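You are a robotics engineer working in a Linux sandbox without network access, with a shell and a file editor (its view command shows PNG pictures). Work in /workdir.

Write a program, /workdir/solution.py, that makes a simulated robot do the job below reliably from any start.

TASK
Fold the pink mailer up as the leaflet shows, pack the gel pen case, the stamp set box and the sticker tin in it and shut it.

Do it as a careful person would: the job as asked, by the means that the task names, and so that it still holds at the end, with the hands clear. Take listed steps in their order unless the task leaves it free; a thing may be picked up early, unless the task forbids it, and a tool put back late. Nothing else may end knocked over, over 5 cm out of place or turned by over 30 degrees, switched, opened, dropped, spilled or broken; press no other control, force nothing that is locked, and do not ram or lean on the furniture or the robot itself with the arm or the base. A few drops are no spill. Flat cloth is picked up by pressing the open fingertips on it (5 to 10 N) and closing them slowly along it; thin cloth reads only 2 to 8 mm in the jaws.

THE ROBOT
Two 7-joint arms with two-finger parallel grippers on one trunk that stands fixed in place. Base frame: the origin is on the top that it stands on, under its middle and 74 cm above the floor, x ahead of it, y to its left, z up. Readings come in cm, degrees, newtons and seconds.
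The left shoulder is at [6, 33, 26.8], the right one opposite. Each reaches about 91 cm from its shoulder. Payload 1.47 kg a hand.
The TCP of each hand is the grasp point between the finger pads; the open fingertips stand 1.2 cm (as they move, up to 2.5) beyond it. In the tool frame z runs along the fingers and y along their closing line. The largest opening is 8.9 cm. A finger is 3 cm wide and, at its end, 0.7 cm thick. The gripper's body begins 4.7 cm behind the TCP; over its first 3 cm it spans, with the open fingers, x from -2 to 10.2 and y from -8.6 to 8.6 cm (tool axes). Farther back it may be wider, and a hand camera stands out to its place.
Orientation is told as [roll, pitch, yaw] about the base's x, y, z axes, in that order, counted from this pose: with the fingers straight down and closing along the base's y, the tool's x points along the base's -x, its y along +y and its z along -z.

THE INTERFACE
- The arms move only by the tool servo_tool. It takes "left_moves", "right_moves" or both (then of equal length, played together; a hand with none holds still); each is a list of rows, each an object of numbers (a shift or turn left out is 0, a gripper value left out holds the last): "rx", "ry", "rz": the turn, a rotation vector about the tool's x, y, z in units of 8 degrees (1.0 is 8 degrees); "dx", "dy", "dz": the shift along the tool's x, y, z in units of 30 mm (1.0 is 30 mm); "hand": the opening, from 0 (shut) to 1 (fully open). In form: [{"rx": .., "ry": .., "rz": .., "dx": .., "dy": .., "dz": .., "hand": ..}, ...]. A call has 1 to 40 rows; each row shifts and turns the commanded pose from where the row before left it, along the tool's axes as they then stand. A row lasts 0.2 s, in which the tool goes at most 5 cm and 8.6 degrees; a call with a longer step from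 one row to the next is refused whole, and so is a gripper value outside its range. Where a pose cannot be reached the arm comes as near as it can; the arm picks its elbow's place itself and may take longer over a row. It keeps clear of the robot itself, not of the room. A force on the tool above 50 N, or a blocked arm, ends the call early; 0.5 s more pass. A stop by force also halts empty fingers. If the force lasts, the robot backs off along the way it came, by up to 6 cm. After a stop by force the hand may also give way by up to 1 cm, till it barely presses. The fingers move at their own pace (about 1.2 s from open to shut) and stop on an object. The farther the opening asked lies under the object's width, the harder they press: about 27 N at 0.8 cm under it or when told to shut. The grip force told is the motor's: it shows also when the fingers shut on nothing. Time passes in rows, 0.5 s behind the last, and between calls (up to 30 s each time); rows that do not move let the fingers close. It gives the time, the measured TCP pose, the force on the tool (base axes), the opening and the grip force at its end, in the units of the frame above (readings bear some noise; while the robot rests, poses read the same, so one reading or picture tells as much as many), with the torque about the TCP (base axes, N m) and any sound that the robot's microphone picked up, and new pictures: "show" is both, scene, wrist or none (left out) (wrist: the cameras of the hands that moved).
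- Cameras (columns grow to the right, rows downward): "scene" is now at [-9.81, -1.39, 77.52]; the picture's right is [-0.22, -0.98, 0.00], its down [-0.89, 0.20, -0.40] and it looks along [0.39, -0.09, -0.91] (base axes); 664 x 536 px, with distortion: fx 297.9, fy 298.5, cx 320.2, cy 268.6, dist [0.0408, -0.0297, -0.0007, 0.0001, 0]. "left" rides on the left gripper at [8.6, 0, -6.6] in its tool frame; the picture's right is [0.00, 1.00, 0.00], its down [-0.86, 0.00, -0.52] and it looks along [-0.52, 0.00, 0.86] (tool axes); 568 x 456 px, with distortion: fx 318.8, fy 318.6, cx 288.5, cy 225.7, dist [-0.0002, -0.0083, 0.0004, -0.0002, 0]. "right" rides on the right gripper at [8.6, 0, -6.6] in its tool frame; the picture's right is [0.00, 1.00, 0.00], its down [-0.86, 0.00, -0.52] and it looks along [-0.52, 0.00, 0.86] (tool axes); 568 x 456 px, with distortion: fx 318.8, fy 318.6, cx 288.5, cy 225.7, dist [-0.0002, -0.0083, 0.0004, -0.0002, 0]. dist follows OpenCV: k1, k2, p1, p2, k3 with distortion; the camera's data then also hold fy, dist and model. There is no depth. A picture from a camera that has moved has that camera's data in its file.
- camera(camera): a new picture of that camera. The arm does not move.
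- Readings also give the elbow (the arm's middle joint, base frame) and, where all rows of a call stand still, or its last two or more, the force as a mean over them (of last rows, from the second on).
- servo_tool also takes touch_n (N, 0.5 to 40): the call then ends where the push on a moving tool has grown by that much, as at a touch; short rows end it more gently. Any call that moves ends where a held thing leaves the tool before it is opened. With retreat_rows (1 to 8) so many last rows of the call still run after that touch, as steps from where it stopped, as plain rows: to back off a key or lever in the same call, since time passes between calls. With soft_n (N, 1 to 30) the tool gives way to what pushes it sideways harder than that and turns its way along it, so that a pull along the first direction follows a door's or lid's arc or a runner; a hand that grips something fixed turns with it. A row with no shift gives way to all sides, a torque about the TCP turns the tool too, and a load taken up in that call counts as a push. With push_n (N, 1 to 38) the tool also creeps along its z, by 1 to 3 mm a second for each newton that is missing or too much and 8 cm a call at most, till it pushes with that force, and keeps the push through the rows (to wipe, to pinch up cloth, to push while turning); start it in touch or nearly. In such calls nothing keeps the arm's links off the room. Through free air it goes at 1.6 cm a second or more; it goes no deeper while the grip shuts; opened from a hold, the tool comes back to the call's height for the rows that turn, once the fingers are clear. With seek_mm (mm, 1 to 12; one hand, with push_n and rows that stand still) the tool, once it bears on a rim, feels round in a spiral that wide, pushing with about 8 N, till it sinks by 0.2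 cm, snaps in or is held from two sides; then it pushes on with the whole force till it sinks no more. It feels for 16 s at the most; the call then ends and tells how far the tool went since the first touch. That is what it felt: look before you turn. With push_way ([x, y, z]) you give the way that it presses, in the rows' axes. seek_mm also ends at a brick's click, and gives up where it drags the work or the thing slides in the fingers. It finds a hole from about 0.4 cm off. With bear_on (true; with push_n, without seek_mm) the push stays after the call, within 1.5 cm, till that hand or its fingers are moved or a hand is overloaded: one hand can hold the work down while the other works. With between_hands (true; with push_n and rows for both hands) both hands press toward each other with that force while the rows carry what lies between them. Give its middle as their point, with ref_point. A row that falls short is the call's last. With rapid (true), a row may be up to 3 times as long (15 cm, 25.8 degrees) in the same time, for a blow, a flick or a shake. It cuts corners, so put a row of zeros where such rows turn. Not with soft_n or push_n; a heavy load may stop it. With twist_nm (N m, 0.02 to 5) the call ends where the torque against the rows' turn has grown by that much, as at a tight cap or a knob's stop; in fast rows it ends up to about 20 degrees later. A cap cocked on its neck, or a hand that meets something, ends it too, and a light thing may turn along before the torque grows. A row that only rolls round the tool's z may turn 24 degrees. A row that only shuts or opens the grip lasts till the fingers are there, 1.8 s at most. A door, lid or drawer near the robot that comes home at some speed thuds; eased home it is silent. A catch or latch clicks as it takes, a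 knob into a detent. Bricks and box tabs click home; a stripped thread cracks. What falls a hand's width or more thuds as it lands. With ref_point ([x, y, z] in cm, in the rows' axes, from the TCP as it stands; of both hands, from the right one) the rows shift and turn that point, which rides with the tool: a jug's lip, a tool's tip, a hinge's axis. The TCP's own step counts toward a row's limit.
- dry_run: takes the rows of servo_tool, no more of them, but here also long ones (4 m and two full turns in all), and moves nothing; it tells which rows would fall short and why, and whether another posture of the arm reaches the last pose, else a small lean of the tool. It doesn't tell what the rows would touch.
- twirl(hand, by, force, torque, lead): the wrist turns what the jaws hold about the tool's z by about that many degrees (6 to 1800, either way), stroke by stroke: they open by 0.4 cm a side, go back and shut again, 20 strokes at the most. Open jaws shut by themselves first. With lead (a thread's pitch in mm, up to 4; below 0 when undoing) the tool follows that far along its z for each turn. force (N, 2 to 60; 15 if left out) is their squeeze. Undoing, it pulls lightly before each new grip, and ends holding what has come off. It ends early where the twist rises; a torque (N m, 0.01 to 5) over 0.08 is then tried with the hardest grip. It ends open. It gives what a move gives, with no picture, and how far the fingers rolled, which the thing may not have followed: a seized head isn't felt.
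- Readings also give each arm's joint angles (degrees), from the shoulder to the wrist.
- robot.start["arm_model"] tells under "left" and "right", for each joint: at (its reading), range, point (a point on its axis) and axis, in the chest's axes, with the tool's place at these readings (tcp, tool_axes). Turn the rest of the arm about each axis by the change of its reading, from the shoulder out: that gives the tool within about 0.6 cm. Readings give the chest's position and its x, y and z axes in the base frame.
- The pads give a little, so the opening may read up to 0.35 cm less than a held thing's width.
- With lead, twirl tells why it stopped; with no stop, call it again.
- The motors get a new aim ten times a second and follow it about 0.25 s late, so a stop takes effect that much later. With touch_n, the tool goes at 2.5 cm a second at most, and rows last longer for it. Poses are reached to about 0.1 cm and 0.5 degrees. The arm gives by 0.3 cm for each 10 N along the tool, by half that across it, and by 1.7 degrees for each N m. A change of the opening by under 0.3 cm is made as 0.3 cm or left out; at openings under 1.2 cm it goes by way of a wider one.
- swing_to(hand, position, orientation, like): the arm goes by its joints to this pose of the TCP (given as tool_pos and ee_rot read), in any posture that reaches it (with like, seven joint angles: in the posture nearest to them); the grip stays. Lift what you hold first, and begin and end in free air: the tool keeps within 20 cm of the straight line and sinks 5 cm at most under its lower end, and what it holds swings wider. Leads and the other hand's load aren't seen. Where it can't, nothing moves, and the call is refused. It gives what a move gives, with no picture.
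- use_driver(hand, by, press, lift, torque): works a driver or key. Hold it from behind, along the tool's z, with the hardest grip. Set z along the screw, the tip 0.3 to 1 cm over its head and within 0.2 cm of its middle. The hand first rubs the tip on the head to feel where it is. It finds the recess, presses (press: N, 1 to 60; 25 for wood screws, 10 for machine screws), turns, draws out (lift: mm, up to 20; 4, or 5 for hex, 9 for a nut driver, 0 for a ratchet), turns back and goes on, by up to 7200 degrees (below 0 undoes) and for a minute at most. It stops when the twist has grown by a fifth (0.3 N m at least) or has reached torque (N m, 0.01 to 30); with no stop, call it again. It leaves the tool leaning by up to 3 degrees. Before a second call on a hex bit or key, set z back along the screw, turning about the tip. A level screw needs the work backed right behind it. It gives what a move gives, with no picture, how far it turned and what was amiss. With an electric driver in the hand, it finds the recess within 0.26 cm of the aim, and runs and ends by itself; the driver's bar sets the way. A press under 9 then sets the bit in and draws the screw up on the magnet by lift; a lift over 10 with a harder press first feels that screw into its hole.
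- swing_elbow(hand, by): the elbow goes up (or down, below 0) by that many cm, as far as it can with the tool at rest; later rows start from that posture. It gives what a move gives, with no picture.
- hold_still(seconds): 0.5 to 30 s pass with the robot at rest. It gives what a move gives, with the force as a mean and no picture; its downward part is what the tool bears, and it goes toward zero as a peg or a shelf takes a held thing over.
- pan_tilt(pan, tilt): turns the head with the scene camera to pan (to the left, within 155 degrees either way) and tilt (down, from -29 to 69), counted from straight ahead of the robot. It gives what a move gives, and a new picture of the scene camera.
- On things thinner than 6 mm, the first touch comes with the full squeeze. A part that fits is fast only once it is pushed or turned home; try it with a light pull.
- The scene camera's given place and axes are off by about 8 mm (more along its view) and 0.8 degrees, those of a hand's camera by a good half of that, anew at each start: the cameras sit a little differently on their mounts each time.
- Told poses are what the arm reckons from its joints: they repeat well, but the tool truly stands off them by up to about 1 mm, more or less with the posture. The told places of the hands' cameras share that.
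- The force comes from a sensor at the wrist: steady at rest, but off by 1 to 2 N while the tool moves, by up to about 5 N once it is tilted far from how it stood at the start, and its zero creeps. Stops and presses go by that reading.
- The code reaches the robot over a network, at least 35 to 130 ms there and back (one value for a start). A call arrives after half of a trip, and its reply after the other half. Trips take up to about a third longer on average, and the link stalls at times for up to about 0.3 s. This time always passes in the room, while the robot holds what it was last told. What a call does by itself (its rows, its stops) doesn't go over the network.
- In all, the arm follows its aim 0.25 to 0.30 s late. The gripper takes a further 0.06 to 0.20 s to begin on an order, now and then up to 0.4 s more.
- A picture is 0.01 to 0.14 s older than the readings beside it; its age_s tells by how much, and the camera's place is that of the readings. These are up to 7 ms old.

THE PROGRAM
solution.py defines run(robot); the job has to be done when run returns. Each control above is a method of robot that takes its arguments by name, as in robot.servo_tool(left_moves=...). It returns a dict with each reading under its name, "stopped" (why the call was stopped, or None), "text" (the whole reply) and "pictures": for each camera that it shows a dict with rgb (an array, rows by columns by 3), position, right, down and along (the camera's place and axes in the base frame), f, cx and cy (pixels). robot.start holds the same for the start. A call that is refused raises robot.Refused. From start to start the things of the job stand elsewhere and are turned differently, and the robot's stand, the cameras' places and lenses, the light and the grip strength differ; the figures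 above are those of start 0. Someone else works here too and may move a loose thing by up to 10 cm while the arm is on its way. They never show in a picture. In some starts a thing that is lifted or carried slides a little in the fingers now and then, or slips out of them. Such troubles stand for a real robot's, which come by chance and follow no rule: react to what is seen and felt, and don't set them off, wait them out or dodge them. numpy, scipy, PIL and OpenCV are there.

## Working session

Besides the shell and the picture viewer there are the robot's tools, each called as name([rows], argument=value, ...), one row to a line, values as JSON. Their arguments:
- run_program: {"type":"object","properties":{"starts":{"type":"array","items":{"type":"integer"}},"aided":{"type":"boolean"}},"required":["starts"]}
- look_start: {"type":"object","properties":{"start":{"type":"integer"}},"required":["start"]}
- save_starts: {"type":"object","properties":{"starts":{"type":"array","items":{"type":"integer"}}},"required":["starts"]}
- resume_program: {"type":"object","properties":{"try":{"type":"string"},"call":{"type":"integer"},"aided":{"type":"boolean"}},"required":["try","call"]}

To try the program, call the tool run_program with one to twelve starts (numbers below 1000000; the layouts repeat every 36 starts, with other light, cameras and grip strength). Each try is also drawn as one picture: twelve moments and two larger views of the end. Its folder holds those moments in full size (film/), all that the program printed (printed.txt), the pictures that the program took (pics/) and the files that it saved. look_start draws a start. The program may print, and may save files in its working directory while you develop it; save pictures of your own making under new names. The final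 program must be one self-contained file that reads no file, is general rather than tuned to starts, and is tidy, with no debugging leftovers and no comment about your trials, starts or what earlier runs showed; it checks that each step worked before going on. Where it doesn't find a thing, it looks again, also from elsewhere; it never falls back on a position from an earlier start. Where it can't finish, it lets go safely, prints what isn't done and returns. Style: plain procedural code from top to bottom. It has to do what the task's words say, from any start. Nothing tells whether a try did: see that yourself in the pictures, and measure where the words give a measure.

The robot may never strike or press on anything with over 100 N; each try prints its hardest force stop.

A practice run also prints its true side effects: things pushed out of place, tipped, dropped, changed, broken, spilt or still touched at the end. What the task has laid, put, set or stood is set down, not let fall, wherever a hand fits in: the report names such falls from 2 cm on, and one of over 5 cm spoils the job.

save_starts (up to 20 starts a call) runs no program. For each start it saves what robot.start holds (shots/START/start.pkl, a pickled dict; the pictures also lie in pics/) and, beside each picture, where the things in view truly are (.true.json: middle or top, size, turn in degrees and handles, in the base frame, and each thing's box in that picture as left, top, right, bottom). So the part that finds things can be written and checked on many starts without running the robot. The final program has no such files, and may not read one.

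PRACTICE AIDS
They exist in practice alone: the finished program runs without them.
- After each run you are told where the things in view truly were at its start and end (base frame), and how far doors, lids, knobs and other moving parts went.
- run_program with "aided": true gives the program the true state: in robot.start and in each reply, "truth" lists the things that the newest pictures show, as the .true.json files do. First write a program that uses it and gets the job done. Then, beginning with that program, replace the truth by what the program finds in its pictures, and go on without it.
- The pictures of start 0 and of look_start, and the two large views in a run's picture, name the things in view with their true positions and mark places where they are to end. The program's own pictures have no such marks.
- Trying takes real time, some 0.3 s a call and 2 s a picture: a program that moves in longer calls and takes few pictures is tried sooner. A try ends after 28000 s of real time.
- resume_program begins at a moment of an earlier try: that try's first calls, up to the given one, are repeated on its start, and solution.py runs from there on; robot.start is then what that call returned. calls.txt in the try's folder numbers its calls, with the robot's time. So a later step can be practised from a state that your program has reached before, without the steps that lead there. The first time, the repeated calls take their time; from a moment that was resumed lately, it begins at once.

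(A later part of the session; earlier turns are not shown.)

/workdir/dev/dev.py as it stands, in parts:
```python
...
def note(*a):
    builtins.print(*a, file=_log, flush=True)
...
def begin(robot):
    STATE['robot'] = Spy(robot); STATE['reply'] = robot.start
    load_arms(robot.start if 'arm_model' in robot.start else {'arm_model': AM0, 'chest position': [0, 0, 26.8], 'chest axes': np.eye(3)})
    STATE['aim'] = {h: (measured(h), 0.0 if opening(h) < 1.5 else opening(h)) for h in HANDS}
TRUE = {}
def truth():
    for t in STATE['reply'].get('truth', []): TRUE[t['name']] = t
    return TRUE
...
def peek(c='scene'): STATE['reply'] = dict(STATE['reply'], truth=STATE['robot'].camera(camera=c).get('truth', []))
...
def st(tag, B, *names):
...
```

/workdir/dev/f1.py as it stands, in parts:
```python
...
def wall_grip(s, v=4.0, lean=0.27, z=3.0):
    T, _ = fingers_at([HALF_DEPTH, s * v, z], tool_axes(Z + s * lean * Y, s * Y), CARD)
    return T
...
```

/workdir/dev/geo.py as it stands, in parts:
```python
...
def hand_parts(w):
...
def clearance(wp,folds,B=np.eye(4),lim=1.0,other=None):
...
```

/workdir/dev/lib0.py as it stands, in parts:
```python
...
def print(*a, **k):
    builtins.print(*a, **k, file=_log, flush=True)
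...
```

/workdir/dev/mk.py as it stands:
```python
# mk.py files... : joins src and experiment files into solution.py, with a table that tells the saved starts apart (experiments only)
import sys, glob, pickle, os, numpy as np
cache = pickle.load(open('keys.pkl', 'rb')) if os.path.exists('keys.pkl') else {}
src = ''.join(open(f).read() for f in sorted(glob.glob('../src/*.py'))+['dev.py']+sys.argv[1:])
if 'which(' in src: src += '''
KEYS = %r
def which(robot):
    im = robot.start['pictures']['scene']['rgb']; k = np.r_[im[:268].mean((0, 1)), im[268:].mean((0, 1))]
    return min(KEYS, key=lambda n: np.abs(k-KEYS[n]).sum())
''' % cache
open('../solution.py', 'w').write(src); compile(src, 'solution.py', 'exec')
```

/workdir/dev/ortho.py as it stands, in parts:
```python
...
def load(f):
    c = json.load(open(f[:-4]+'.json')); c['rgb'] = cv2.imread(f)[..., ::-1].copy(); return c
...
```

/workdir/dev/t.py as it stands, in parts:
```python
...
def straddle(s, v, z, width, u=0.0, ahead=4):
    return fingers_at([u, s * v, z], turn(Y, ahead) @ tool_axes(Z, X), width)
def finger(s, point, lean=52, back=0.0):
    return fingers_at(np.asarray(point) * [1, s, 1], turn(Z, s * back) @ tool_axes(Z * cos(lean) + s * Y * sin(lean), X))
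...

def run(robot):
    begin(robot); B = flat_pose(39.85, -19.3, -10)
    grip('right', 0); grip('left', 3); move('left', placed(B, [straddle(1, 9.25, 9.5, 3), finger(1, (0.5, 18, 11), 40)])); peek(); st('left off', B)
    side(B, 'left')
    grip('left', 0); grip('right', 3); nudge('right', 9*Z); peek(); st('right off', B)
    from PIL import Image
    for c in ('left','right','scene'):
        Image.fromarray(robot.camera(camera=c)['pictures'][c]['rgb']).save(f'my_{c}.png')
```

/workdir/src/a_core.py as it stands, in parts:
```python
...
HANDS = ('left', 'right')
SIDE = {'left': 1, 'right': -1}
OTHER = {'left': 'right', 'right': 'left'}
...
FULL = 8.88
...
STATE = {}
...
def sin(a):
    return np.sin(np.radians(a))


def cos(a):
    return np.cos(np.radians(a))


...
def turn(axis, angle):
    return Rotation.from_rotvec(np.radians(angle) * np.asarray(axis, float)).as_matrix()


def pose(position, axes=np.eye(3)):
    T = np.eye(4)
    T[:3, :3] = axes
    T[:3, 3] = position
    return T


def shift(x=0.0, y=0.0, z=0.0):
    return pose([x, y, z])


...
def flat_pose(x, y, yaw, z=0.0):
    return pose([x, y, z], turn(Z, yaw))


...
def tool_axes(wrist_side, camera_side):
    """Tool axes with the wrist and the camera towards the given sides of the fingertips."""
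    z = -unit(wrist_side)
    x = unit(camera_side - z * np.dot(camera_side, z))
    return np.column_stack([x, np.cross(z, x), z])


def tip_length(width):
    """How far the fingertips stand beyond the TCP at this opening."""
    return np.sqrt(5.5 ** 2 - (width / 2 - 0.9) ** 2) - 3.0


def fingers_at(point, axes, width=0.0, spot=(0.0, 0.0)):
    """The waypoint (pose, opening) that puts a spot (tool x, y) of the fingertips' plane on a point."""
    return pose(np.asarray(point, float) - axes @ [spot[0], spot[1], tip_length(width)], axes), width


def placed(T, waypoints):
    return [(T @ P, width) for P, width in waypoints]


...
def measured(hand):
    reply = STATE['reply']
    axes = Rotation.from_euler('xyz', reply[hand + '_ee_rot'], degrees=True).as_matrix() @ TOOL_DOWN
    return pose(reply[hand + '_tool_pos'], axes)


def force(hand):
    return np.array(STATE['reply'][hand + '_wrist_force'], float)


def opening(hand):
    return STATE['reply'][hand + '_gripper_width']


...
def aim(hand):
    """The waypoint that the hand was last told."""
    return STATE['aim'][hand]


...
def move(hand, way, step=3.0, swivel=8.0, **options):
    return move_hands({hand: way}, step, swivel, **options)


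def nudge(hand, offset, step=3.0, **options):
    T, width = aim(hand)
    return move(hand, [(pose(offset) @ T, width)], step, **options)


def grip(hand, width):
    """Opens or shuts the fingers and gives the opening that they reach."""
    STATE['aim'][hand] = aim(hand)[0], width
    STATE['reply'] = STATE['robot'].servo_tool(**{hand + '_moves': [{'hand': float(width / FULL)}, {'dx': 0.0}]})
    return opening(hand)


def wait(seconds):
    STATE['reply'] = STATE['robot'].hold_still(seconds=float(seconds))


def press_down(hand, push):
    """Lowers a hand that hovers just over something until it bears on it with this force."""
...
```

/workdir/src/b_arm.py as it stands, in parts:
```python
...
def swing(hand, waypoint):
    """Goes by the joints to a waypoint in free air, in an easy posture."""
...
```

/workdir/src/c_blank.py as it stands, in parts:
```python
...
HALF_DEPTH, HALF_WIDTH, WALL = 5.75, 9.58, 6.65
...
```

resume_program(try="038_start37", call=135, aided=true)

```text
start 37: the program ran to its end; ended at 206 s after 30 calls; force stops 0; side effects: order box right side is still touched; order box right inner is still touched; picture: runs/039_start37/film.png
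truly, at the start (base frame, cm): pink mailer middle [34.3, -18.9, 0.2], turned 84.0 degrees; gel pen case middle [21.3, 22.8, 1.4], turned 74.0 degrees; pink mailer inside top [33.9, -18.8, 0.3], turned 84.0 degrees; stamp set box middle [29.5, 20.4, 1.5], turned 74.0 degrees; sticker tin middle [37.6, 18.1, 1.4], turned 74.0 degrees; order board middle [29.5, 20.4, 0.3], turned 74.0 degrees; pink mailer right inner wall middle [36.6, 1.2, 0.2], turned to 0.0 degrees (shut 90.0, open 0.0); pink mailer right outer wall middle [35.8, -6.0, 0.2], turned to -0.0 degrees (shut 90.0, open 0.0); pink mailer right front ear middle [44.5, -8.2, 0.2], turned to -0.0 degrees (shut 90.0, open 0.0); pink mailer right wall top middle [36.2, -2.4, 0.2], turned to 0.0 degrees (shut 90.0, open 0.0); pink mailer front wall middle [43.3, -19.9, 0.2], turned to 0.0 degrees (shut 90.0, open 0.0); pink mailer right back ear middle [26.7, -6.2, 0.2], turned to 0.0 degrees (shut 90.0, open 0.0); pink mailer back wall middle [25.2, -17.9, 0.2], turned to -0.0 degrees (shut 90.0, open 0.0); pink mailer right lid wing middle [17.6, -6.0, 0.2], turned to 0.0 degrees (shut 90.0, open 0.0); pink mailer left front ear middle [41.9, -31.6, 0.2], turned to -0.0 degrees (shut 90.0, open 0.0); pink mailer left outer wall middle [32.8, -31.8, 0.2], turned to -0.0 degrees (shut 90.0, open 0.0)
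truly, at the end (base frame, cm): pink mailer middle [39.9, -19.2, 0.2], turned 80.0 degrees; gel pen case middle [21.3, 22.8, 1.4], turned 74.0 degrees; pink mailer inside top [39.5, -19.1, 0.3], turned 80.0 degrees; stamp set box middle [29.5, 20.4, 1.5], turned 74.0 degrees; pink mailer right inner wall middle [41.4, -10.4, 3.7], turned to 103.1 degrees (shut 90.0, open 0.0); pink mailer right outer wall middle [41.5, -9.7, 3.5], turned to 89.9 degrees (shut 90.0, open 0.0); pink mailer right wall top middle [41.5, -10.1, 6.9], turned to 77.1 degrees (shut 90.0, open 0.0); pink mailer right front ear middle [44.6, -10.6, 3.4], turned to 89.6 degrees (shut 90.0, open 0.0); pink mailer right back ear middle [38.2, -9.5, 3.5], turned to 89.6 degrees (shut 90.0, open 0.0); pink mailer left wall top middle [38.3, -28.3, 6.9], turned to 80.7 degrees (shut 90.0, open 0.0); pink mailer left lid wing middle [31.8, -28.9, 12.4], turned to 0.5 degrees (shut 90.0, open 0.0); pink mailer left inner wall middle [38.3, -27.9, 3.7], turned to 98.6 degrees (shut 90.0, open 0.0); pink mailer left outer wall middle [38.2, -28.6, 3.5], turned to 89.6 degrees (shut 90.0, open 0.0); pink mailer left front ear middle [41.4, -28.9, 3.4], turned to 89.5 degrees (shut 90.0, open 0.0); pink mailer right lid wing middle [35.7, -7.3, 12.5], turned to 1.2 degrees (shut 90.0, open 0.0); pink mailer front wall middle [45.5, -20.2, 3.5], turned to 90.3 degrees (shut 90.0, open 0.0)
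truly, parts that move: pink mailer right inner wall turns from 90 (shut) to 0 (open) degrees: 0 at the start, 0 to 109.3 on the way, 103.1 at the end; pink mailer right outer wall turns from 90 (shut) to 0 (open) degrees: -0 at the start, -0 to 90.2 on the way, 89.9 at the end; pink mailer right front ear turns from 90 (shut) to 0 (open) degrees: -0 at the start, -0 to 90.2 on the way, 89.6 at the end; pink mailer right wall top turns from 90 (shut) to 0 (open) degrees: 0 at the start, 0 to 98 on the way, 77.1 at the end; pink mailer front wall turns from 90 (shut) to 0 (open) degrees: 0 at the start, 0 to 91.1 on the way, 90.3 at the end; pink mailer right back ear turns from 90 (shut) to 0 (open) degrees: 0 at the start, 0 to 90.3 on the way, 89.6 at the end; pink mailer back wall turns from 90 (shut) to 0 (open) degrees: -0 at the start, -0 to 87.5 on the way, 87.5 at the end; pink mailer right lid wing turns from 90 (shut) to 0 (open) degrees: 0 at the start, 0 to 1.2 on the way, 1.2 at the end
```

```bash
cd /workdir; d=$(ls -d runs/* | tail -1); echo $d; cat $d/log.txt; tail -1 $d/calls.txt
```

```text
runs/039_start37
left off t180 L(0.4 18.0 10.85 w0.0 F -0 0 0) R(0.6 -9.3 2.16 w0.9 F 0 -0 -0) ri=100 ro=90 rt=80 rfe=90 front=91 back=87 box(-0.0 -0.0 0.2 y0 t0)
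rocked t182 L(0.4 26.0 9.86 w0.0 F 0 0 0) R(0.5 -9.5 3.42 w1.0 F 1 -0 -1) ri=100 ro=90 rt=80 rfe=90 front=91 back=87 box(-0.1 -0.0 2.5 y0 t6)
under t185 L(0.4 21.8 1.35 w0.0 F 0 0 0) R(0.6 -9.6 3.37 w1.0 F 0 0 -1) ri=100 ro=90 rt=80 rfe=90 front=90 back=87 box(-0.1 -0.1 2.5 y0 t7)
level t186 L(0.4 21.9 1.34 w0.0 F -0 1 -0) R(0.7 -9.3 2.15 w1.0 F -1 -2 7) ri=100 ro=90 rt=80 rfe=90 li=5 lt=6 front=90 lo=10 back=87 lfe=90 box(-0.0 -0.0 0.2 y0 t1)
up t189 L(0.4 12.6 10.39 w5.0 F 1 1 0) R(0.7 -9.2 2.16 w0.9 F -1 -2 8) ri=100 ro=90 rt=81 rfe=90 li=5 lt=6 lo=83 lfe=90 front=90 lbe=90 box(-0.1 0.1 0.2 y0 t0)
plunged t192 L(0.4 8.2 2.26 w3.5 F 1 -1 2) R(0.7 -9.2 2.16 w0.9 F 0 -1 7) li=54 ri=100 ro=90 lo=89 rt=81 lt=98 rfe=90 lfe=90 lbe=90 front=90 back=87 box(-0.1 0.1 0.2 y0 t0)
closing t195 L(0.5 9.1 2.31 w1.6 F 0 -1 3) R(0.7 -9.1 2.15 w0.9 F -2 -0 8) li=97 ri=100 ro=90 lo=89 lt=75 rt=81 rfe=90 lfe=90 lbe=90 front=90 back=88 box(0.0 0.1 0.2 y0 t0)
squeezed t198 L(0.5 9.4 2.30 w0.9 F -0 2 4) R(0.7 -9.1 2.15 w0.9 F -0 -1 8) li=109 ri=100 lo=90 ro=90 lt=71 rt=81 rfe=90 lfe=90 lbe=90 front=90 back=87 box(0.0 0.1 0.2 y0 t0)
down t199 L(0.5 9.4 2.29 w0.9 F -2 3 9) R(0.7 -9.1 2.15 w0.9 F -0 -0 7) li=109 ri=100 lo=90 ro=90 lt=71 rt=81 rfe=90 lfe=90 lbe=90 front=90 back=87 box(0.0 0.1 0.2 y0 t0)
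free t201 L(0.5 9.4 2.32 w3.0 F 0 0 0) R(0.7 -9.1 2.15 w0.9 F 0 -0 6) li=103 ri=100 lo=90 ro=90 lt=76 rt=81 rfe=90 lfe=90 lbe=90 front=90 back=87 box(0.0 0.1 0.2 y0 t0)
right off t206 L(0.5 9.4 2.29 w0.9 F 0 0 0) R(0.5 -9.3 10.79 w3.0 F 0 -0 -0) li=103 lo=90 lt=77 lfe=90 lbe=90 rt=81 ri=99 ro=90 rfe=90 front=90 back=88 box(0.0 0.1 0.2 y0 t0)
165 206.1 s camera
```

```bash
cd /workdir/dev; cat > t2.py <<'E'
from geo import *
F={'front':90,'back':88}
for h in HANDS:
    for k,v in {'front ear':90,'back ear':90,'outer':90,'top':90,'inner':90}.items(): F[h+' '+k]=v
for w in (4,4.5,4.8,5.5,6):
    P=np.vstack([p for k,p in hand_parts(w).items() if k[:2] in('kn','fi','ti')]); t=tip_length(w)
    print(w,[ (h,round(np.abs(P[np.abs(t-P[:,2]-h)<.35,1]).max(),1)) for h in range(1,13)])
for w,z in ((4,.7),(4.8,.7),(5.6,2.3),(5.2,4)):
  for u in (0,.5,1):
    for ah in (0,5,10):
        print(w,z,u,ah,clearance(fingers_at([u,0,z],turn(Y,ah)@tool_axes(Z,Y),w),F,lim=.3))
E
python3 t2.py; python3 -c "
import json;d=json.load(open('/workdir/shots/37/pics/000_scene.true.json'))
for t in (d if isinstance(d,list) else d['things']):
    if 'now' not in t: print(t)"
```

```text
4 [(1, np.float64(3.4)), (2, np.float64(3.4)), (3, np.float64(3.4)), (4, np.float64(3.8)), (5, np.float64(4.8)), (6, np.float64(5.4)), (7, np.float64(5.6)), (8, np.float64(5.9)), (9, np.float64(6.2)), (10, np.float64(5.7)), (11, np.float64(5.1)), (12, np.float64(4.2))]
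4.5 [(1, np.float64(3.6)), (2, np.float64(3.6)), (3, np.float64(3.6)), (4, np.float64(4.0)), (5, np.float64(5.0)), (6, np.float64(5.6)), (7, np.float64(5.8)), (8, np.float64(6.1)), (9, np.float64(6.3)), (10, np.float64(5.8)), (11, np.float64(5.2)), (12, np.float64(4.3))]
4.8 [(1, np.float64(3.8)), (2, np.float64(3.8)), (3, np.float64(3.8)), (4, np.float64(4.2)), (5, np.float64(5.2)), (6, np.float64(5.8)), (7, np.float64(5.9)), (8, np.float64(6.1)), (9, np.float64(6.3)), (10, np.float64(6.1)), (11, np.float64(5.2)), (12, np.float64(4.3))]
5.5 [(1, np.float64(4.2)), (2, np.float64(4.2)), (3, np.float64(4.2)), (4, np.float64(4.5)), (5, np.float64(5.5)), (6, np.float64(6.1)), (7, np.float64(6.2)), (8, np.float64(6.4)), (9, np.float64(6.5)), (10, np.float64(6.3)), (11, np.float64(5.0)), (12, np.float64(4.0))]
6 [(1, np.float64(4.4)), (2, np.float64(4.4)), (3, np.float64(4.4)), (4, np.float64(4.8)), (5, np.float64(5.8)), (6, np.float64(6.4)), (7, np.float64(6.4)), (8, np.float64(6.5)), (9, np.float64(6.6)), (10, np.float64(6.4)), (11, np.float64(5.1)), (12, np.float64(4.0))]
4 0.7 0 0 kn+/front=0.3 kn-/lid=-0.1
4 0.7 0 5 tip+/floor=0.2 kn+/front=-0.1
4 0.7 0 10 tip+/table=0.2 tip+/floor=-0.1 kn+/front=-0.1 cam/left top=0.3
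4 0.7 0.5 0 kn+/front=-0.1 kn-/lid=0.3
4 0.7 0.5 5 tip+/floor=0.2 kn+/front=-0.1
4 0.7 0.5 10 tip+/table=0.2 tip+/floor=-0.1 kn+/front=-0.1 cam/left top=0.3
4 0.7 1 0 kn+/front=-0.1
4 0.7 1 5 tip+/floor=0.2 kn+/front=-0.1
4 0.7 1 10 tip+/table=0.2 tip+/floor=-0.1 kn+/front=-0.1 cam/left top=0.3
4.8 0.7 0 0 kn+/front=-0.1 kn-/back=0.1 kn-/lid=-0.1
4.8 0.7 0 5 tip+/floor=0.1 kn+/front=-0.1
4.8 0.7 0 10 tip+/table=0.2 tip+/floor=-0.1 kn+/front=-0.1 cam/left top=0.2
4.8 0.7 0.5 0 kn+/front=-0.1 kn-/lid=0.1
4.8 0.7 0.5 5 tip+/floor=0.1 kn+/front=-0.1
4.8 0.7 0.5 10 tip+/table=0.2 tip+/floor=-0.1 kn+/front=-0.1 cam/left top=0.2
4.8 0.7 1 0 kn+/front=-0.1
4.8 0.7 1 5 tip+/floor=0.1 kn+/front=-0.1
4.8 0.7 1 10 tip+/table=0.2 tip+/floor=-0.1 fin+/front=0.1 kn+/front=-0.1 cam/left top=0.2
5.6 2.3 0 0 kn-/lid=-0.1
5.6 2.3 0 5 kn+/front=-0.0
5.6 2.3 0 10 kn+/front=-0.1
5.6 2.3 0.5 0 kn+/front=0.2 kn-/lid=-0.0
5.6 2.3 0.5 5 kn+/front=-0.1
5.6 2.3 0.5 10 fin+/front=0.2 kn+/front=-0.1
5.6 2.3 1 0 kn+/front=-0.1
5.6 2.3 1 5 fin+/front=0.0 kn+/front=-0.1
5.6 2.3 1 10 fin+/front=-0.1 kn+/front=-0.1
5.2 4 0 0 kn-/lid=-0.1
5.2 4 0 5 
5.2 4 0 10 
5.2 4 0.5 0 kn-/lid=0.1
5.2 4 0.5 5 
5.2 4 0.5 10 
5.2 4 1 0 
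5.2 4 1 5 
5.2 4 1 10 fin+/front=0.1
{'name': 'pink mailer', 'centre': [34.3, -18.9, 0.2], 'size': [19.1, 11.5, 0.3], 'yaw': 84.0, 'tilt': 0, 'foot_top_z': [0.0, 0.3], 'box': [363, 265, 436, 311]}
{'name': 'gel pen case', 'centre': [21.3, 22.8, 1.4], 'size': [13.5, 4.0, 1.6], 'yaw': 74.0, 'tilt': 0, 'foot_top_z': [0.6, 2.2], 'box': [211, 311, 268, 343]}
{'name': 'pink mailer inside', 'top': [33.9, -18.8, 0.3], 'size': [14.7, 8.8], 'yaw': 84.0}
{'name': 'stamp set box', 'centre': [29.5, 20.4, 1.5], 'size': [9.5, 4.8, 1.7], 'yaw': 74.0, 'tilt': 0, 'foot_top_z': [0.6, 2.3], 'box': [232, 283, 274, 312]}
{'name': 'sticker tin', 'centre': [37.6, 18.1, 1.4], 'size': [7.0, 4.5, 1.6], 'yaw': 74.0, 'tilt': 0, 'foot_top_z': [0.6, 2.2], 'box': [251, 261, 281, 283]}
{'name': 'order board', 'centre': [29.5, 20.4, 0.3], 'size': [16.0, 26.0, 0.6], 'yaw': 74.0, 'tilt': 0, 'foot_top_z': [0.0, 0.6], 'box': [204, 254, 298, 354]}
```

```bash
cd /workdir/dev; python3 - <<'E'
s=open('f7.py').read()
s+='''
def press_top(B, h):
    s = SIDE[h]
    move(h, placed(B, [straddle(s, 9.25, 9, 3, 0.5), straddle(s, 8.8, 8.5, 0, 0.5)])); grip(h, 0)
    move(h, placed(B, [straddle(s, 8.8, 7.5, 0, 0.5)])); press_down(h, 22); peek(); st('top pressed', B)
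    nudge(h, 3 * Z); peek(); st('top free', B)
ITEMS = [('gel pen case', 4.0, 1.6), ('stamp set box', 4.8, 1.7), ('sticker tin', 4.5, 1.6)]
def pack(B, h):
    s = SIDE[h]; level = 0.3
    where = dict(truth())
    for name, width, height in ITEMS:
        t = where[name]; a = t['yaw'] % 180
        axes = tool_axes(Z, s * np.array([cos(a), sin(a), 0])); c = np.r_[t['centre'][:2], 0]
        at = lambda z, w: fingers_at(c + z * Z, axes, w)
        move(h, [(shift(z=4) @ aim(h)[0], width + 2), at(14, width + 2), at(1.2, width + 2)], 4); grip(h, 0); st('gripped', B)
        G = aim(h)[0]; z0 = G[2, 3] - 0.6
        nudge(h, 12 * Z); wait(1); note('force', force(h))
        put = lambda z: (B @ pose([0, 0, z0 + z], tool_axes(Z, s * Y)), 0)
        move(h, [put(11)], 4); peek(); st('above', B, 'lid')
        for z in (3, 2, 1, 0.5, 0.1):
            if z + level < 7: move(h, [put(level + z)]); peek(); st('down', B, 'lid', 'back')
        grip(h, opening(h) + 0.7); peek(); st('open', B, 'lid', 'back'); nudge(h, 9 * Z); peek(); st('out', B, 'lid', 'back'); level += height
'''
open('f8.py','w').write(s)
s+='''
def run(robot):
    begin(robot); B = flat_pose(39.9, -19.2, -10)
    grip('left', 3); press_top(B, 'left'); press_top(B, 'right')
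    move('right', placed(B, [straddle(-1, 25, 16, 0, 2)])); move('left', placed(B, [straddle(1, 12, 16, 0, 2)]))
    STATE['reply'] = robot.pan_tilt(pan=10, tilt=62); peek(); truth()
    for n, c in (('gel pen case', (21.3, 22.8)), ('stamp set box', (29.5, 20.4)), ('sticker tin', (37.6, 18.1))): TRUE[n] = dict(centre=c, yaw=74)
    pack(B, 'left')
'''
open('t.py','w').write(s)
E
python3 mk.py f1.py t.py
```

```text
(no output)
```

resume_program(try="039_start37", call=165, aided=true)

```text
start 37: the program ran to its end; ended at 285 s after 85 calls; force stops 0; side effects: none; picture: runs/040_start37/film.png
truly, at the start (base frame, cm): pink mailer middle [34.3, -18.9, 0.2], turned 84.0 degrees; gel pen case middle [21.3, 22.8, 1.4], turned 74.0 degrees; pink mailer inside top [33.9, -18.8, 0.3], turned 84.0 degrees; stamp set box middle [29.5, 20.4, 1.5], turned 74.0 degrees; sticker tin middle [37.6, 18.1, 1.4], turned 74.0 degrees; order board middle [29.5, 20.4, 0.3], turned 74.0 degrees; pink mailer right inner wall middle [36.6, 1.2, 0.2], turned to 0.0 degrees (shut 90.0, open 0.0); pink mailer right outer wall middle [35.8, -6.0, 0.2], turned to -0.0 degrees (shut 90.0, open 0.0); pink mailer right front ear middle [44.5, -8.2, 0.2], turned to -0.0 degrees (shut 90.0, open 0.0); pink mailer right wall top middle [36.2, -2.4, 0.2], turned to 0.0 degrees (shut 90.0, open 0.0); pink mailer front wall middle [43.3, -19.9, 0.2], turned to 0.0 degrees (shut 90.0, open 0.0); pink mailer right back ear middle [26.7, -6.2, 0.2], turned to 0.0 degrees (shut 90.0, open 0.0); pink mailer back wall middle [25.2, -17.9, 0.2], turned to -0.0 degrees (shut 90.0, open 0.0); pink mailer right lid wing middle [17.6, -6.0, 0.2], turned to 0.0 degrees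 (shut 90.0, open 0.0); pink mailer left front ear middle [41.9, -31.6, 0.2], turned to -0.0 degrees (shut 90.0, open 0.0); pink mailer left outer wall middle [32.8, -31.8, 0.2], turned to -0.0 degrees (shut 90.0, open 0.0)
truly, at the end (base frame, cm): pink mailer middle [45.4, -33.3, 0.2], turned 58.0 degrees; gel pen case middle [21.3, 22.8, 1.4], turned 74.0 degrees; pink mailer inside top [45.0, -33.1, 0.3], turned 58.0 degrees; stamp set box middle [39.8, -19.2, 0.9], turned 80.0 degrees; sticker tin middle [39.9, -19.2, 2.5], turned 79.0 degrees; pink mailer left lid wing middle [36.0, -40.4, 12.3], turned to -0.3 degrees (shut 90.0, open 0.0); pink mailer left wall top middle [40.4, -41.2, 6.9], turned to 83.1 degrees (shut 90.0, open 0.0); pink mailer lid middle [41.8, -31.1, 12.3], turned to 14.2 degrees (shut 90.0, open 0.0); pink mailer tuck flap middle [43.7, -32.3, 20.5], turned to 0.0 degrees (shut 90.0, open 0.0); pink mailer right wall top middle [50.3, -25.5, 6.9], turned to 90.2 degrees (shut 90.0, open 0.0); pink mailer right back ear middle [47.6, -23.8, 3.3], turned to 89.5 degrees (shut 90.0, open 0.0); pink mailer left outer wall middle [40.2, -41.5, 3.5], turned to 89.6 degrees (shut 90.0, open 0.0); pink mailer left inner wall middle [40.6, -40.9, 3.6], turned to 96.3 degrees (shut 90.0, open 0.0); pink mailer left front ear middle [43.1, -42.9, 3.4], turned to 89.5 degrees (shut 90.0, open 0.0); pink mailer back wall middle [40.5, -30.3, 3.5], turned to 90.9 degrees (shut 90.0, open 0.0); pink mailer right inner wall middle [50.1, -25.8, 3.6], turned to 89.2 degrees (shut 90.0, open 0.0)
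truly, parts that move: pink mailer right inner wall turns from 90 (shut) to 0 (open) degrees: 0 at the start, 0 to 109.3 on the way, 89.2 at the end; pink mailer right outer wall turns from 90 (shut) to 0 (open) degrees: -0 at the start, -0 to 90.4 on the way, 89.6 at the end; pink mailer right front ear turns from 90 (shut) to 0 (open) degrees: -0 at the start, -0 to 90.2 on the way, 89.5 at the end; pink mailer right wall top turns from 90 (shut) to 0 (open) degrees: 0 at the start, 0 to 98 on the way, 90.2 at the end; pink mailer front wall turns from 90 (shut) to 0 (open) degrees: 0 at the start, 0 to 91.1 on the way, 90.3 at the end; pink mailer right back ear turns from 90 (shut) to 0 (open) degrees: 0 at the start, 0 to 90.3 on the way, 89.5 at the end; pink mailer back wall turns from 90 (shut) to 0 (open) degrees: -0 at the start, -0 to 91.1 on the way, 90.9 at the end; pink mailer right lid wing turns from 90 (shut) to 0 (open) degrees: 0 at the start, 0 to 1.3 on the way, 1 at the end
```

```bash
cd /workdir; d=$(ls -d runs/* | tail -1); echo $d; cat $d/log.txt; tail -1 $d/calls.txt
```

```text
runs/040_start37
   > 211.3 ['heard: click, click'] {}
top pressed t216 L(0.6 8.5 6.20 w0.0 F -7 3 24) R(0.5 -9.3 10.92 w3.0 F 0 -0 -0) lt=91 li=89 lo=90 lfe=90 rt=81 lbe=90 ri=99 ro=90 rfe=90 front=90 box(0.2 0.4 0.2 y1 t0)
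top free t217 L(0.4 8.7 7.78 w0.0 F 0 0 0) R(0.5 -9.3 10.90 w3.0 F 0 0 -0) lt=90 rt=81 li=89 lo=90 lfe=90 lbe=90 ri=99 ro=90 rfe=90 box(0.2 0.7 0.2 y2 t0)
top pressed t223 L(0.4 8.7 7.90 w0.0 F 0 0 0) R(0.8 -8.7 7.04 w0.0 F -7 0 23) rt=82 lt=90 ri=97 ro=90 rfe=90 li=89 lo=90 lfe=90 lbe=90 box(0.4 0.8 0.2 y2 t0)
top free t224 L(0.4 8.7 7.88 w0.0 F 0 0 0) R(0.5 -8.8 8.99 w0.0 F 0 0 -1) lt=90 rt=82 li=89 lo=90 lfe=90 ri=97 ro=90 lbe=90 rfe=90 box(0.3 0.8 0.2 y2 t0)
short: left 1.7 [ 70.  -62.  -61.9 180.9 -62.1  61.4 144.8] time: 231.9
left_tool_pos: [21.24, 22.67, 4.95]
left_ee_rot: [0.0, -0.3, -106.0]
left_wrist_force: [0.2, 0.3, 0.4]
left_ft_torque: [-0.05, 0.03, 0.01]
left_gripper_width: 5.96
left_gripper_force: 0.0

gripped t234 L(-25.6 38.0 2.52 w0.0 F 0 0 0) R(2.0 -25.0 15.98 w0.0 F 0 0 -1) rt=82 ro=90 rfe=90 ri=97 front=90 back=89 box(0.3 0.8 0.2 y2 t0)
force [0.3 0.4 0.2]
above t240 L(-0.0 -0.1 12.74 w0.0 F -0 1 0) R(2.0 -25.0 15.98 w0.0 F 0 -0 -1) lid=2 box(6.8 -10.7 0.2 y-2 t0)
down t241 L(-0.1 -0.1 5.15 w0.0 F -1 1 0) R(2.0 -25.0 15.98 w0.0 F 0 0 -1) lbe=90 back=91 lid=13 box(7.0 -12.8 0.2 y-15 t0)
down t242 L(-0.0 0.0 4.11 w0.0 F 0 0 0) R(2.0 -25.0 15.98 w0.0 F 0 -0 -0) lbe=90 back=91 lid=13 box(7.0 -12.8 0.2 y-15 t0)
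down t243 L(-0.0 0.0 3.16 w0.0 F 0 0 0) R(2.0 -25.0 15.98 w0.0 F 0 -0 -1) lbe=90 back=91 lid=13 box(7.0 -12.8 0.2 y-15 t0)
down t244 L(-0.0 0.0 2.61 w0.0 F 0 0 0) R(2.0 -25.0 15.98 w0.0 F 0 -0 -0) lbe=90 back=91 lid=13 box(7.0 -12.8 0.2 y-16 t0)
down t245 L(0.0 -0.0 2.19 w0.0 F 0 0 0) R(2.0 -25.0 15.98 w0.0 F 0 -0 -1) lbe=90 back=91 lid=13 box(7.1 -12.8 0.2 y-16 t0)
open t246 L(-0.0 -0.0 2.18 w0.8 F -0 0 0) R(2.0 -25.0 15.98 w0.0 F 0 -0 -0) lbe=90 back=91 lid=13 box(7.2 -12.8 0.2 y-17 t0)
out t247 L(-0.1 -0.1 11.17 w0.8 F -0 0 1) R(2.0 -25.0 15.98 w0.0 F 0 0 -0) lid=13 lbe=90 back=91 box(7.2 -12.8 0.2 y-17 t0)
gripped t254 L(-17.1 37.2 0.70 w4.8 F -0 0 1) R(2.0 -25.0 15.98 w0.0 F 0 0 -0) rt=83 lid=13 ro=90 ri=96 rfe=90 back=91 front=90 lt=90 li=89 lbe=90 lo=90 box(7.2 -12.8 0.2 y-17 t0)
force [ 0.3  0.1 -0.2]
above t260 L(0.0 -0.1 11.05 w4.8 F 0 0 -0) R(2.0 -25.1 15.98 w0.0 F 1 -0 -0) lid=13 box(7.2 -12.8 0.2 y-17 t0)
down t261 L(-0.0 -0.0 4.93 w4.8 F 0 0 0) R(2.0 -25.0 15.98 w0.0 F 0 0 -0) lbe=90 back=91 lid=14 box(7.4 -12.8 0.2 y-19 t0)
down t262 L(-0.0 -0.0 3.94 w4.8 F 0 0 -0) R(2.0 -25.0 15.98 w0.0 F 1 -0 -0) lbe=90 back=91 lid=14 box(7.6 -12.9 0.2 y-20 t0)
down t263 L(-0.0 -0.1 2.91 w4.8 F 0 0 0) R(2.0 -25.0 15.98 w0.0 F 0 0 -0) lbe=90 back=91 lid=14 box(7.7 -12.9 0.2 y-21 t0)
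down t264 L(-0.0 -0.0 2.43 w4.8 F 0 0 0) R(2.0 -25.0 15.98 w0.0 F 1 0 -0) lbe=90 back=91 lid=14 box(7.7 -13.0 0.2 y-21 t0)
down t265 L(-0.0 -0.0 2.01 w4.8 F 0 0 -0) R(2.0 -25.0 15.98 w0.0 F 1 0 -0) lbe=90 back=91 lid=14 box(7.8 -12.9 0.2 y-21 t0)
open t266 L(-0.1 -0.0 2.14 w5.5 F 0 0 0) R(2.0 -25.0 15.98 w0.0 F 1 0 -0) lbe=90 back=91 lid=14 box(7.9 -12.9 0.2 y-22 t0)
out t267 L(-0.1 -0.0 11.09 w5.5 F 0 0 0) R(2.0 -25.0 15.98 w0.0 F 1 -0 -0) lid=14 lbe=90 back=91 box(7.9 -12.9 0.2 y-22 t0)
gripped t272 L(-8.8 36.3 0.76 w4.5 F 0 0 1) R(2.0 -25.0 15.98 w0.0 F 1 -0 -0) rt=83 lid=14 ro=90 ri=96 rfe=90 back=91 front=90 lt=90 li=89 box(7.9 -12.9 0.2 y-22 t0)
force [0.4 0.3 0.1]
above t278 L(0.0 -0.0 11.11 w4.5 F 0 0 0) R(2.0 -25.0 15.99 w0.0 F 1 -0 -0) lid=14 box(7.9 -12.9 0.2 y-22 t0)
down t279 L(-0.0 -0.0 6.79 w4.5 F -0 0 0) R(2.0 -25.0 15.98 w0.0 F 1 -0 -0) lbe=90 back=91 lid=14 box(7.9 -12.9 0.2 y-22 t0)
down t280 L(-0.0 -0.1 5.74 w4.5 F 0 0 0) R(2.0 -25.0 15.98 w0.0 F 1 -0 -0) lbe=90 back=91 lid=14 box(7.9 -12.9 0.2 y-22 t0)
down t281 L(-0.0 -0.0 4.72 w4.5 F 0 0 0) R(2.0 -25.0 15.98 w0.0 F 1 0 -0) lbe=90 back=91 lid=14 box(7.9 -12.9 0.2 y-22 t0)
down t282 L(-0.0 -0.0 4.15 w4.5 F 0 0 0) R(2.0 -25.0 15.98 w0.0 F 0 0 -0) lbe=90 back=91 lid=14 box(7.9 -12.9 0.2 y-22 t0)
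down t283 L(-0.0 -0.0 3.78 w4.5 F 0 0 0) R(2.0 -25.0 15.98 w0.0 F 1 -0 -0) lbe=90 back=91 lid=14 box(7.9 -12.9 0.2 y-22 t0)
open t284 L(-0.1 -0.0 3.89 w5.2 F 0 0 0) R(2.0 -25.0 15.98 w0.0 F 0 -0 -0) lbe=90 back=91 lid=14 box(7.9 -12.9 0.2 y-22 t0)
out t285 L(-0.1 -0.0 12.94 w5.2 F 0 0 0) R(2.0 -25.0 15.98 w0.0 F 1 -0 -0) lid=14 lbe=90 back=91 box(7.9 -12.9 0.2 y-22 t0)
250 285.1 s camera
```

```bash
cd /workdir; sed -n '178,186p' runs/040_start37/calls.txt | tr '\n' ';'; cd dev; python3 - <<'E'
s=open('f8.py').read()
s+='''
WING_SWEEP = [(-2.8, 13.0), (1.3, 13.0), (4.0, 11.2), (5.6, 8.6), (5.0, 6.3), (3.6, 4.6), (1.7, 3.8)]
def wing(B, h):
    s = SIDE[h]; P = lambda pts, **k: placed(B, [finger(s, p, **k) for p in pts])
    move(h, P([(1, 19, 13), (-8.6, 19, 12.5)]))
    for e, v in WING_SWEEP:
        move(h, P([(e - HALF_DEPTH, v, 12.5)])); peek(); st('wing', B, 'wing', 'lid', 'back')
    wait(5); peek(); st('held', B, 'wing', 'lid')
    move(h, P([(0, 4.5, 12.5), (2.5, 7, 12.5), (3, 17, 13)])); peek(); st('out', B, 'wing', 'lid')
def rim(s, v, z, lean=20, width=FULL):
    return fingers_at([0, s * v, z], tool_axes(Z * cos(lean) + s * Y * sin(lean), s * Y), width, (-1.5, 0))
def hold_front(B, h, v):
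    G = wall_grip(SIDE[h], v)
    swing(h, (B @ shift(z=7) @ G, 3)); grip(h, 3); move(h, [(B @ G, 3)]); move(h, [(B @ G, 0)]); grip(h, 0); peek(); st('front held', B)
'''
open('f9.py','w').write(s)
s+='''
def run(robot):
    begin(robot); B = flat_pose(39.9, -19.2, -10) @ flat_pose(0.3, 0.8, 2)
    nudge('right', 3*Z); nudge('left', 4*Z); move('left', placed(B, [finger(1, (1, 19, 13))]))
    hold_front(B, 'right', 2)
    wing(B, 'left')
    swing('left', placed(B, [rim(1, 13, 11)])[0]); grip('left', FULL); st('swung', B)
    move('left', placed(B, [rim(1, 9.1, 9), rim(1, 9.1, 7.7)])); press_down('left', 20); peek(); st('rim', B)
    grip('right', 3); nudge('right', 9*Z); swing('right', placed(B, [finger(-1, (6, 17, 14))])[0]); peek(); st('swung', B)
    wing(B, 'right')
'''
open('t.py','w').write(s)
E
python3 mk.py f1.py t.py
```

```text
178 218.4 s servo_tool;179 219.4 s servo_tool;180 220.2 s servo_tool;181 221.2 s servo_tool;182 222.2 s servo_tool;183 223.0 s servo_tool;184 223.0 s camera;185 223.8 s servo_tool;186 223.9 s camera;
```

resume_program(try="040_start37", call=186, aided=true)

```text
start 37: the program ran to its end; ended at 286 s after 60 calls; force stops 0; side effects: order box right side is still touched; order box right roll is still touched; picture: runs/041_start37/film.png
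truly, at the start (base frame, cm): pink mailer middle [34.3, -18.9, 0.2], turned 84.0 degrees; gel pen case middle [21.3, 22.8, 1.4], turned 74.0 degrees; pink mailer inside top [33.9, -18.8, 0.3], turned 84.0 degrees; stamp set box middle [29.5, 20.4, 1.5], turned 74.0 degrees; sticker tin middle [37.6, 18.1, 1.4], turned 74.0 degrees; order board middle [29.5, 20.4, 0.3], turned 74.0 degrees; pink mailer right inner wall middle [36.6, 1.2, 0.2], turned to 0.0 degrees (shut 90.0, open 0.0); pink mailer right outer wall middle [35.8, -6.0, 0.2], turned to -0.0 degrees (shut 90.0, open 0.0); pink mailer right front ear middle [44.5, -8.2, 0.2], turned to -0.0 degrees (shut 90.0, open 0.0); pink mailer right wall top middle [36.2, -2.4, 0.2], turned to 0.0 degrees (shut 90.0, open 0.0); pink mailer front wall middle [43.3, -19.9, 0.2], turned to 0.0 degrees (shut 90.0, open 0.0); pink mailer right back ear middle [26.7, -6.2, 0.2], turned to 0.0 degrees (shut 90.0, open 0.0); pink mailer back wall middle [25.2, -17.9, 0.2], turned to -0.0 degrees (shut 90.0, open 0.0); pink mailer right lid wing middle [17.6, -6.0, 0.2], turned to 0.0 degrees (shut 90.0, open 0.0); pink mailer left front ear middle [41.9, -31.6, 0.2], turned to -0.0 degrees (shut 90.0, open 0.0); pink mailer left outer wall middle [32.8, -31.8, 0.2], turned to -0.0 degrees (shut 90.0, open 0.0)
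truly, at the end (base frame, cm): pink mailer middle [40.8, -18.9, 0.2], turned 84.0 degrees; gel pen case middle [21.3, 22.8, 1.4], turned 74.0 degrees; stamp set box middle [29.5, 20.4, 1.5], turned 74.0 degrees; sticker tin middle [37.6, 18.1, 1.4], turned 74.0 degrees; pink mailer right wall top middle [41.8, -9.7, 6.9], turned to 90.3 degrees (shut 90.0, open 0.0); pink mailer right outer wall middle [41.8, -9.4, 3.5], turned to 90.0 degrees (shut 90.0, open 0.0); pink mailer right inner wall middle [41.8, -10.1, 3.5], turned to 89.1 degrees (shut 90.0, open 0.0); pink mailer right front ear middle [45.0, -10.1, 3.4], turned to 90.0 degrees (shut 90.0, open 0.0); pink mailer right back ear middle [38.6, -9.4, 3.4], turned to 90.0 degrees (shut 90.0, open 0.0); pink mailer right lid wing middle [38.1, -10.5, 12.5], turned to 99.6 degrees (shut 90.0, open 0.0); pink mailer left wall top middle [39.7, -28.1, 6.9], turned to 82.8 degrees (shut 90.0, open 0.0); pink mailer left lid wing middle [36.3, -26.4, 12.5], turned to 101.2 degrees (shut 90.0, open 0.0); pink mailer front wall middle [46.5, -19.5, 3.5], turned to 90.0 degrees (shut 90.0, open 0.0); pink mailer back wall middle [35.0, -18.2, 3.5], turned to 89.3 degrees (shut 90.0, open 0.0); pink mailer lid middle [34.8, -18.2, 12.4], turned to -1.4 degrees (shut 90.0, open 0.0); pink mailer left outer wall middle [39.7, -28.4, 3.5], turned to 89.6 degrees (shut 90.0, open 0.0)
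truly, parts that move: pink mailer right inner wall turns from 90 (shut) to 0 (open) degrees: 0 at the start, 0 to 103.1 on the way, 89.1 at the end; pink mailer right outer wall turns from 90 (shut) to 0 (open) degrees: -0 at the start, -0 to 90.4 on the way, 90 at the end; pink mailer right front ear turns from 90 (shut) to 0 (open) degrees: -0 at the start, -0 to 90.1 on the way, 90 at the end; pink mailer right wall top turns from 90 (shut) to 0 (open) degrees: 0 at the start, 0 to 91 on the way, 90.3 at the end; pink mailer front wall turns from 90 (shut) to 0 (open) degrees: 0 at the start, 0 to 91.1 on the way, 90 at the end; pink mailer right back ear turns from 90 (shut) to 0 (open) degrees: 0 at the start, 0 to 90.1 on the way, 90 at the end; pink mailer back wall turns from 90 (shut) to 0 (open) degrees: -0 at the start, -0 to 91.1 on the way, 89.3 at the end; pink mailer right lid wing turns from 90 (shut) to 0 (open) degrees: 0 at the start, 0 to 124.3 on the way, 99.6 at the end
```

```bash
cd /workdir; d=$(ls -d runs/* | tail -1); echo $d; cat $d/log.txt; tail -1 $d/calls.txt
```

```text
runs/041_start37
front held t235 L(1.0 19.0 12.96 w0.0 F 0 0 0) R(5.7 -2.0 3.00 w0.3 F 1 0 0) front=90 rfe=90 ri=97 rt=82 ro=90 back=89 lfe=90 li=89 lt=90 lo=90 box(-0.0 -0.1 0.2 y0 t0)
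wing t238 L(-8.6 13.0 12.42 w0.0 F 0 0 1) R(5.7 -2.0 3.00 w0.3 F 1 0 0) lw=1 back=89 lbe=90 box(-0.0 -0.1 0.2 y0 t0)
wing t239 L(-4.5 13.0 12.46 w0.0 F -2 -0 0) R(5.8 -2.0 3.00 w0.3 F 4 1 0) lw=16 back=91 lbe=90 box(0.1 -0.0 0.3 y-1 t1)
wing t240 L(-1.7 11.2 12.44 w0.0 F -2 1 0) R(5.7 -2.0 2.98 w0.3 F 3 -1 0) lw=59 lbe=90 back=91 box(-0.0 -0.1 0.3 y0 t1)
wing t241 L(-0.1 8.7 12.49 w0.0 F -1 2 0) R(5.7 -2.0 3.00 w0.3 F 2 -1 0) lw=90 lbe=90 box(-0.0 -0.1 0.3 y0 t1)
wing t242 L(-0.7 6.5 12.47 w0.0 F 0 2 0) R(5.7 -2.0 3.01 w0.3 F 1 -2 0) lid=1 lbe=90 box(-0.0 -0.1 0.2 y0 t0)
wing t243 L(-2.1 4.6 12.56 w0.0 F 1 2 1) R(5.7 -2.0 3.00 w0.3 F 1 -1 0) lid=-2 lbe=90 box(-0.0 -0.1 0.2 y0 t0)
wing t244 L(-4.0 3.8 12.51 w0.0 F 1 1 0) R(5.7 -2.0 3.01 w0.3 F 0 -1 0) lid=-4 lbe=90 box(-0.0 -0.1 0.2 y0 t0)
held t249 L(-4.0 3.8 12.51 w0.0 F 1 1 0) R(5.7 -2.0 3.01 w0.3 F 1 0 0) lid=-4 box(-0.0 -0.1 0.2 y0 t0)
out t252 L(3.0 17.1 13.00 w0.0 F -0 0 0) R(5.7 -2.0 3.00 w0.3 F 1 0 0) lw=100 box(-0.0 -0.1 0.2 y0 t0)
swung t257 L(0.0 14.4 10.46 w8.8 F 0 0 0) R(5.7 -2.0 3.00 w0.3 F 2 0 0) front=90 lt=90 rfe=90 lw=100 ri=97 rt=82 ro=90 lo=90 li=89 lfe=90 lbe=90 box(-0.0 -0.1 0.2 y0 t0)
rim t263 L(0.1 10.4 6.55 w8.9 F -6 5 19) R(5.7 -2.0 2.99 w0.3 F 2 -0 0) lt=90 front=90 lo=90 li=89 lfe=90 lbe=90 lw=100 rfe=90 ri=97 rt=82 ro=90 box(-0.0 -0.1 0.2 y0 t0)
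swung t269 L(0.2 10.4 6.53 w8.9 F -5 4 19) R(6.0 -17.0 14.00 w3.0 F 3 0 1) lt=90 lo=90 li=89 lfe=90 lbe=90 lw=100 front=90 back=89 rt=82 box(-0.0 -0.1 0.2 y0 t0)
wing t272 L(0.2 10.4 6.53 w8.9 F -4 4 18) R(-8.5 -12.9 12.45 w0.0 F 3 0 1) rw=0 lbe=90 lw=100 back=89 lid=-1 box(-0.0 -0.1 0.2 y0 t0)
wing t273 L(0.3 10.4 6.49 w9.0 F -2 2 17) R(-4.5 -13.0 12.44 w0.0 F 1 -1 1) rw=15 lbe=90 lid=8 box(0.5 -0.3 0.2 y2 t0)
wing t274 L(0.4 10.5 6.47 w9.0 F -1 3 16) R(-1.7 -11.1 12.47 w0.0 F 1 -1 1) rw=57 lbe=90 box(0.6 -0.4 0.4 y2 t1)
wing t276 L(0.4 10.5 6.47 w9.0 F -1 4 17) R(-0.1 -8.7 12.56 w0.0 F 2 -3 2) rw=95 lbe=90 lid=7 box(0.6 -0.4 0.5 y2 t2)
wing t276 L(0.4 10.5 6.46 w9.0 F -1 3 16) R(-0.7 -6.4 12.52 w0.0 F 4 -2 1) rw=136 lbe=90 lw=100 lid=-1 box(0.6 -0.4 0.4 y2 t1)
wing t277 L(0.4 10.4 6.47 w9.0 F -1 2 16) R(-2.1 -4.7 12.43 w0.0 F 4 -1 0) rw=160 lbe=90 lw=100 lid=-3 box(0.6 -0.4 0.3 y2 t1)
wing t278 L(0.4 10.4 6.45 w9.0 F -1 2 16) R(-4.0 -3.9 12.53 w0.0 F 5 -1 1) rw=172 lbe=90 lid=-6 lw=100 box(0.5 -0.4 0.3 y2 t1)
held t284 L(0.4 10.3 6.45 w9.0 F -1 2 15) R(-4.0 -3.9 12.50 w0.0 F 5 -1 1) rw=172 lid=-6 lw=100 box(0.5 -0.4 0.3 y2 t1)
out t286 L(0.3 10.3 6.46 w9.0 F -1 1 15) R(3.0 -17.1 12.95 w0.0 F 3 0 1) lw=100 rw=101 lid=-1 box(0.5 -0.4 0.2 y2 t0)
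246 286.0 s camera
```

```bash
cd /workdir/dev; python3 - <<'E'
import numpy as np
from scipy.optimize import brentq
c=lambda a:np.cos(np.radians(a)); s=lambda a:np.sin(np.radians(a))
for th in (0,15,30,45,60,70,80,90,95,100):
    def f(al):
        K=np.array([-5.75,6.89])+11.16*np.array([c(al),s(al)]); n=np.array([-s(al-th),c(al-th)]); return (np.array([5.9,6.8])-K)@n+.15
    al=np.arange(-2,45,.1); v=np.array([f(a) for a in al]); i=np.where(v<0)[0]
    a=al[i[0]] if len(i) else None
    if a is not None:
        K=np.array([-5.75,6.89])+11.16*np.array([c(a),s(a)]); print(th,round(a,1),'fulcrum d',round(np.linalg.norm(K-[5.9,6.8]),2))
s=open('f9.py').read()
s+='''
def lid_spot(rise, tuck=None, along=9.5):
    hinge = np.array([-HALF_DEPTH, 6.89])
    if tuck is None:
        return hinge + along * np.array([cos(rise), sin(rise)]) + 0.15 * np.array([-sin(rise), cos(rise)])
    a = rise - tuck
    return hinge + 11.16 * np.array([cos(rise), sin(rise)]) + along * np.array([cos(a), sin(a)]) + 0.15 * np.array([-sin(a), cos(a)])
def corner(s, spot, v, edge, ahead=0, lean=50):
    axes = turn(Y, ahead) @ tool_axes(Z * cos(lean) + s * Y * sin(lean), X)
    return fingers_at([spot[0], s * v, spot[1]], axes, 0.0, (1.5 * edge, -0.65 * np.sign(axes[2, 1])))
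def shut(B, h):
    s = SIDE[h]; P = lambda *w: placed(B, w)
    move(h, P(corner(s, (0, 16.4), 18, 1), corner(s, (-7.5, 16.4), 18, 1), corner(s, (-7.5, 16.4), 6, 1)))
    for a in (80, 65, 50, 35, 20, 10, 1):
        move(h, P(corner(s, lid_spot(a), 6, 1)), 2.0); peek(); st('lid', B, 'wing', 'lid', 'back', 'tuck')
    wait(6)
    move(h, P(corner(s, lid_spot(1.5, 0, 3.5), 2, -1, 6)), 1.0); peek(); st('on tuck', B, 'wing', 'lid', 'back', 'tuck')
    for a, t in ((0.5, 0), (1.2, 15), (2.4, 30), (4.2, 45), (7.5, 60), (16, 78), (26, 94), (33, 107), (34, 116), (28, 116), (22, 113)):
        move(h, P(corner(s, lid_spot(a, t, 3.5), 2, -1, 6)), 0.7); peek(); st(f'{90-a} {t}', B, 'wing', 'lid', 'back', 'tuck')
    move(h, P(corner(s, lid_spot(22, 100, 3.5), 2, -1, 6), corner(s, (7, 8), 2, -1, 6), corner(s, (7, 14), 2, -1, 6)), 1.0); peek(); st('off', B, 'wing', 'lid', 'back', 'tuck')
    move(h, P(corner(s, (4, 14), 2, 1)))
    for a in (20, 12, 5, 0, -1.5):
        move(h, P(corner(s, lid_spot(a, None, 10), 2, 1)), 1.0); peek(); st('down', B, 'wing', 'lid', 'back', 'tuck')
    wait(6); nudge(h, 5 * Z); peek(); st('free', B, 'wing', 'lid', 'back', 'tuck')
    nudge(OTHER[h], 5 * Z); wait(10); peek(); st('end', B)
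'''
open('f10.py','w').write(s)
s+='''
def run(robot):
    begin(robot); B = flat_pose(40.8, -18.9, -6)
    STATE['aim']['left'] = shift(z=-0.1) @ measured('left'), FULL
    press_down('left', 12); peek(); st('again', B)
    shut(B, 'right')
'''
open('t.py','w').write(s)
E
python3 mk.py f1.py t.py
```

```text
0 0.3 fulcrum d 0.51
15 1.0 fulcrum d 0.57
30 1.8 fulcrum d 0.66
45 3.0 fulcrum d 0.84
60 4.9 fulcrum d 1.17
70 7.1 fulcrum d 1.58
80 11.1 fulcrum d 2.35
90 18.7 fulcrum d 3.82
95 24.3 fulcrum d 4.91
100 31.1 fulcrum d 6.22
```

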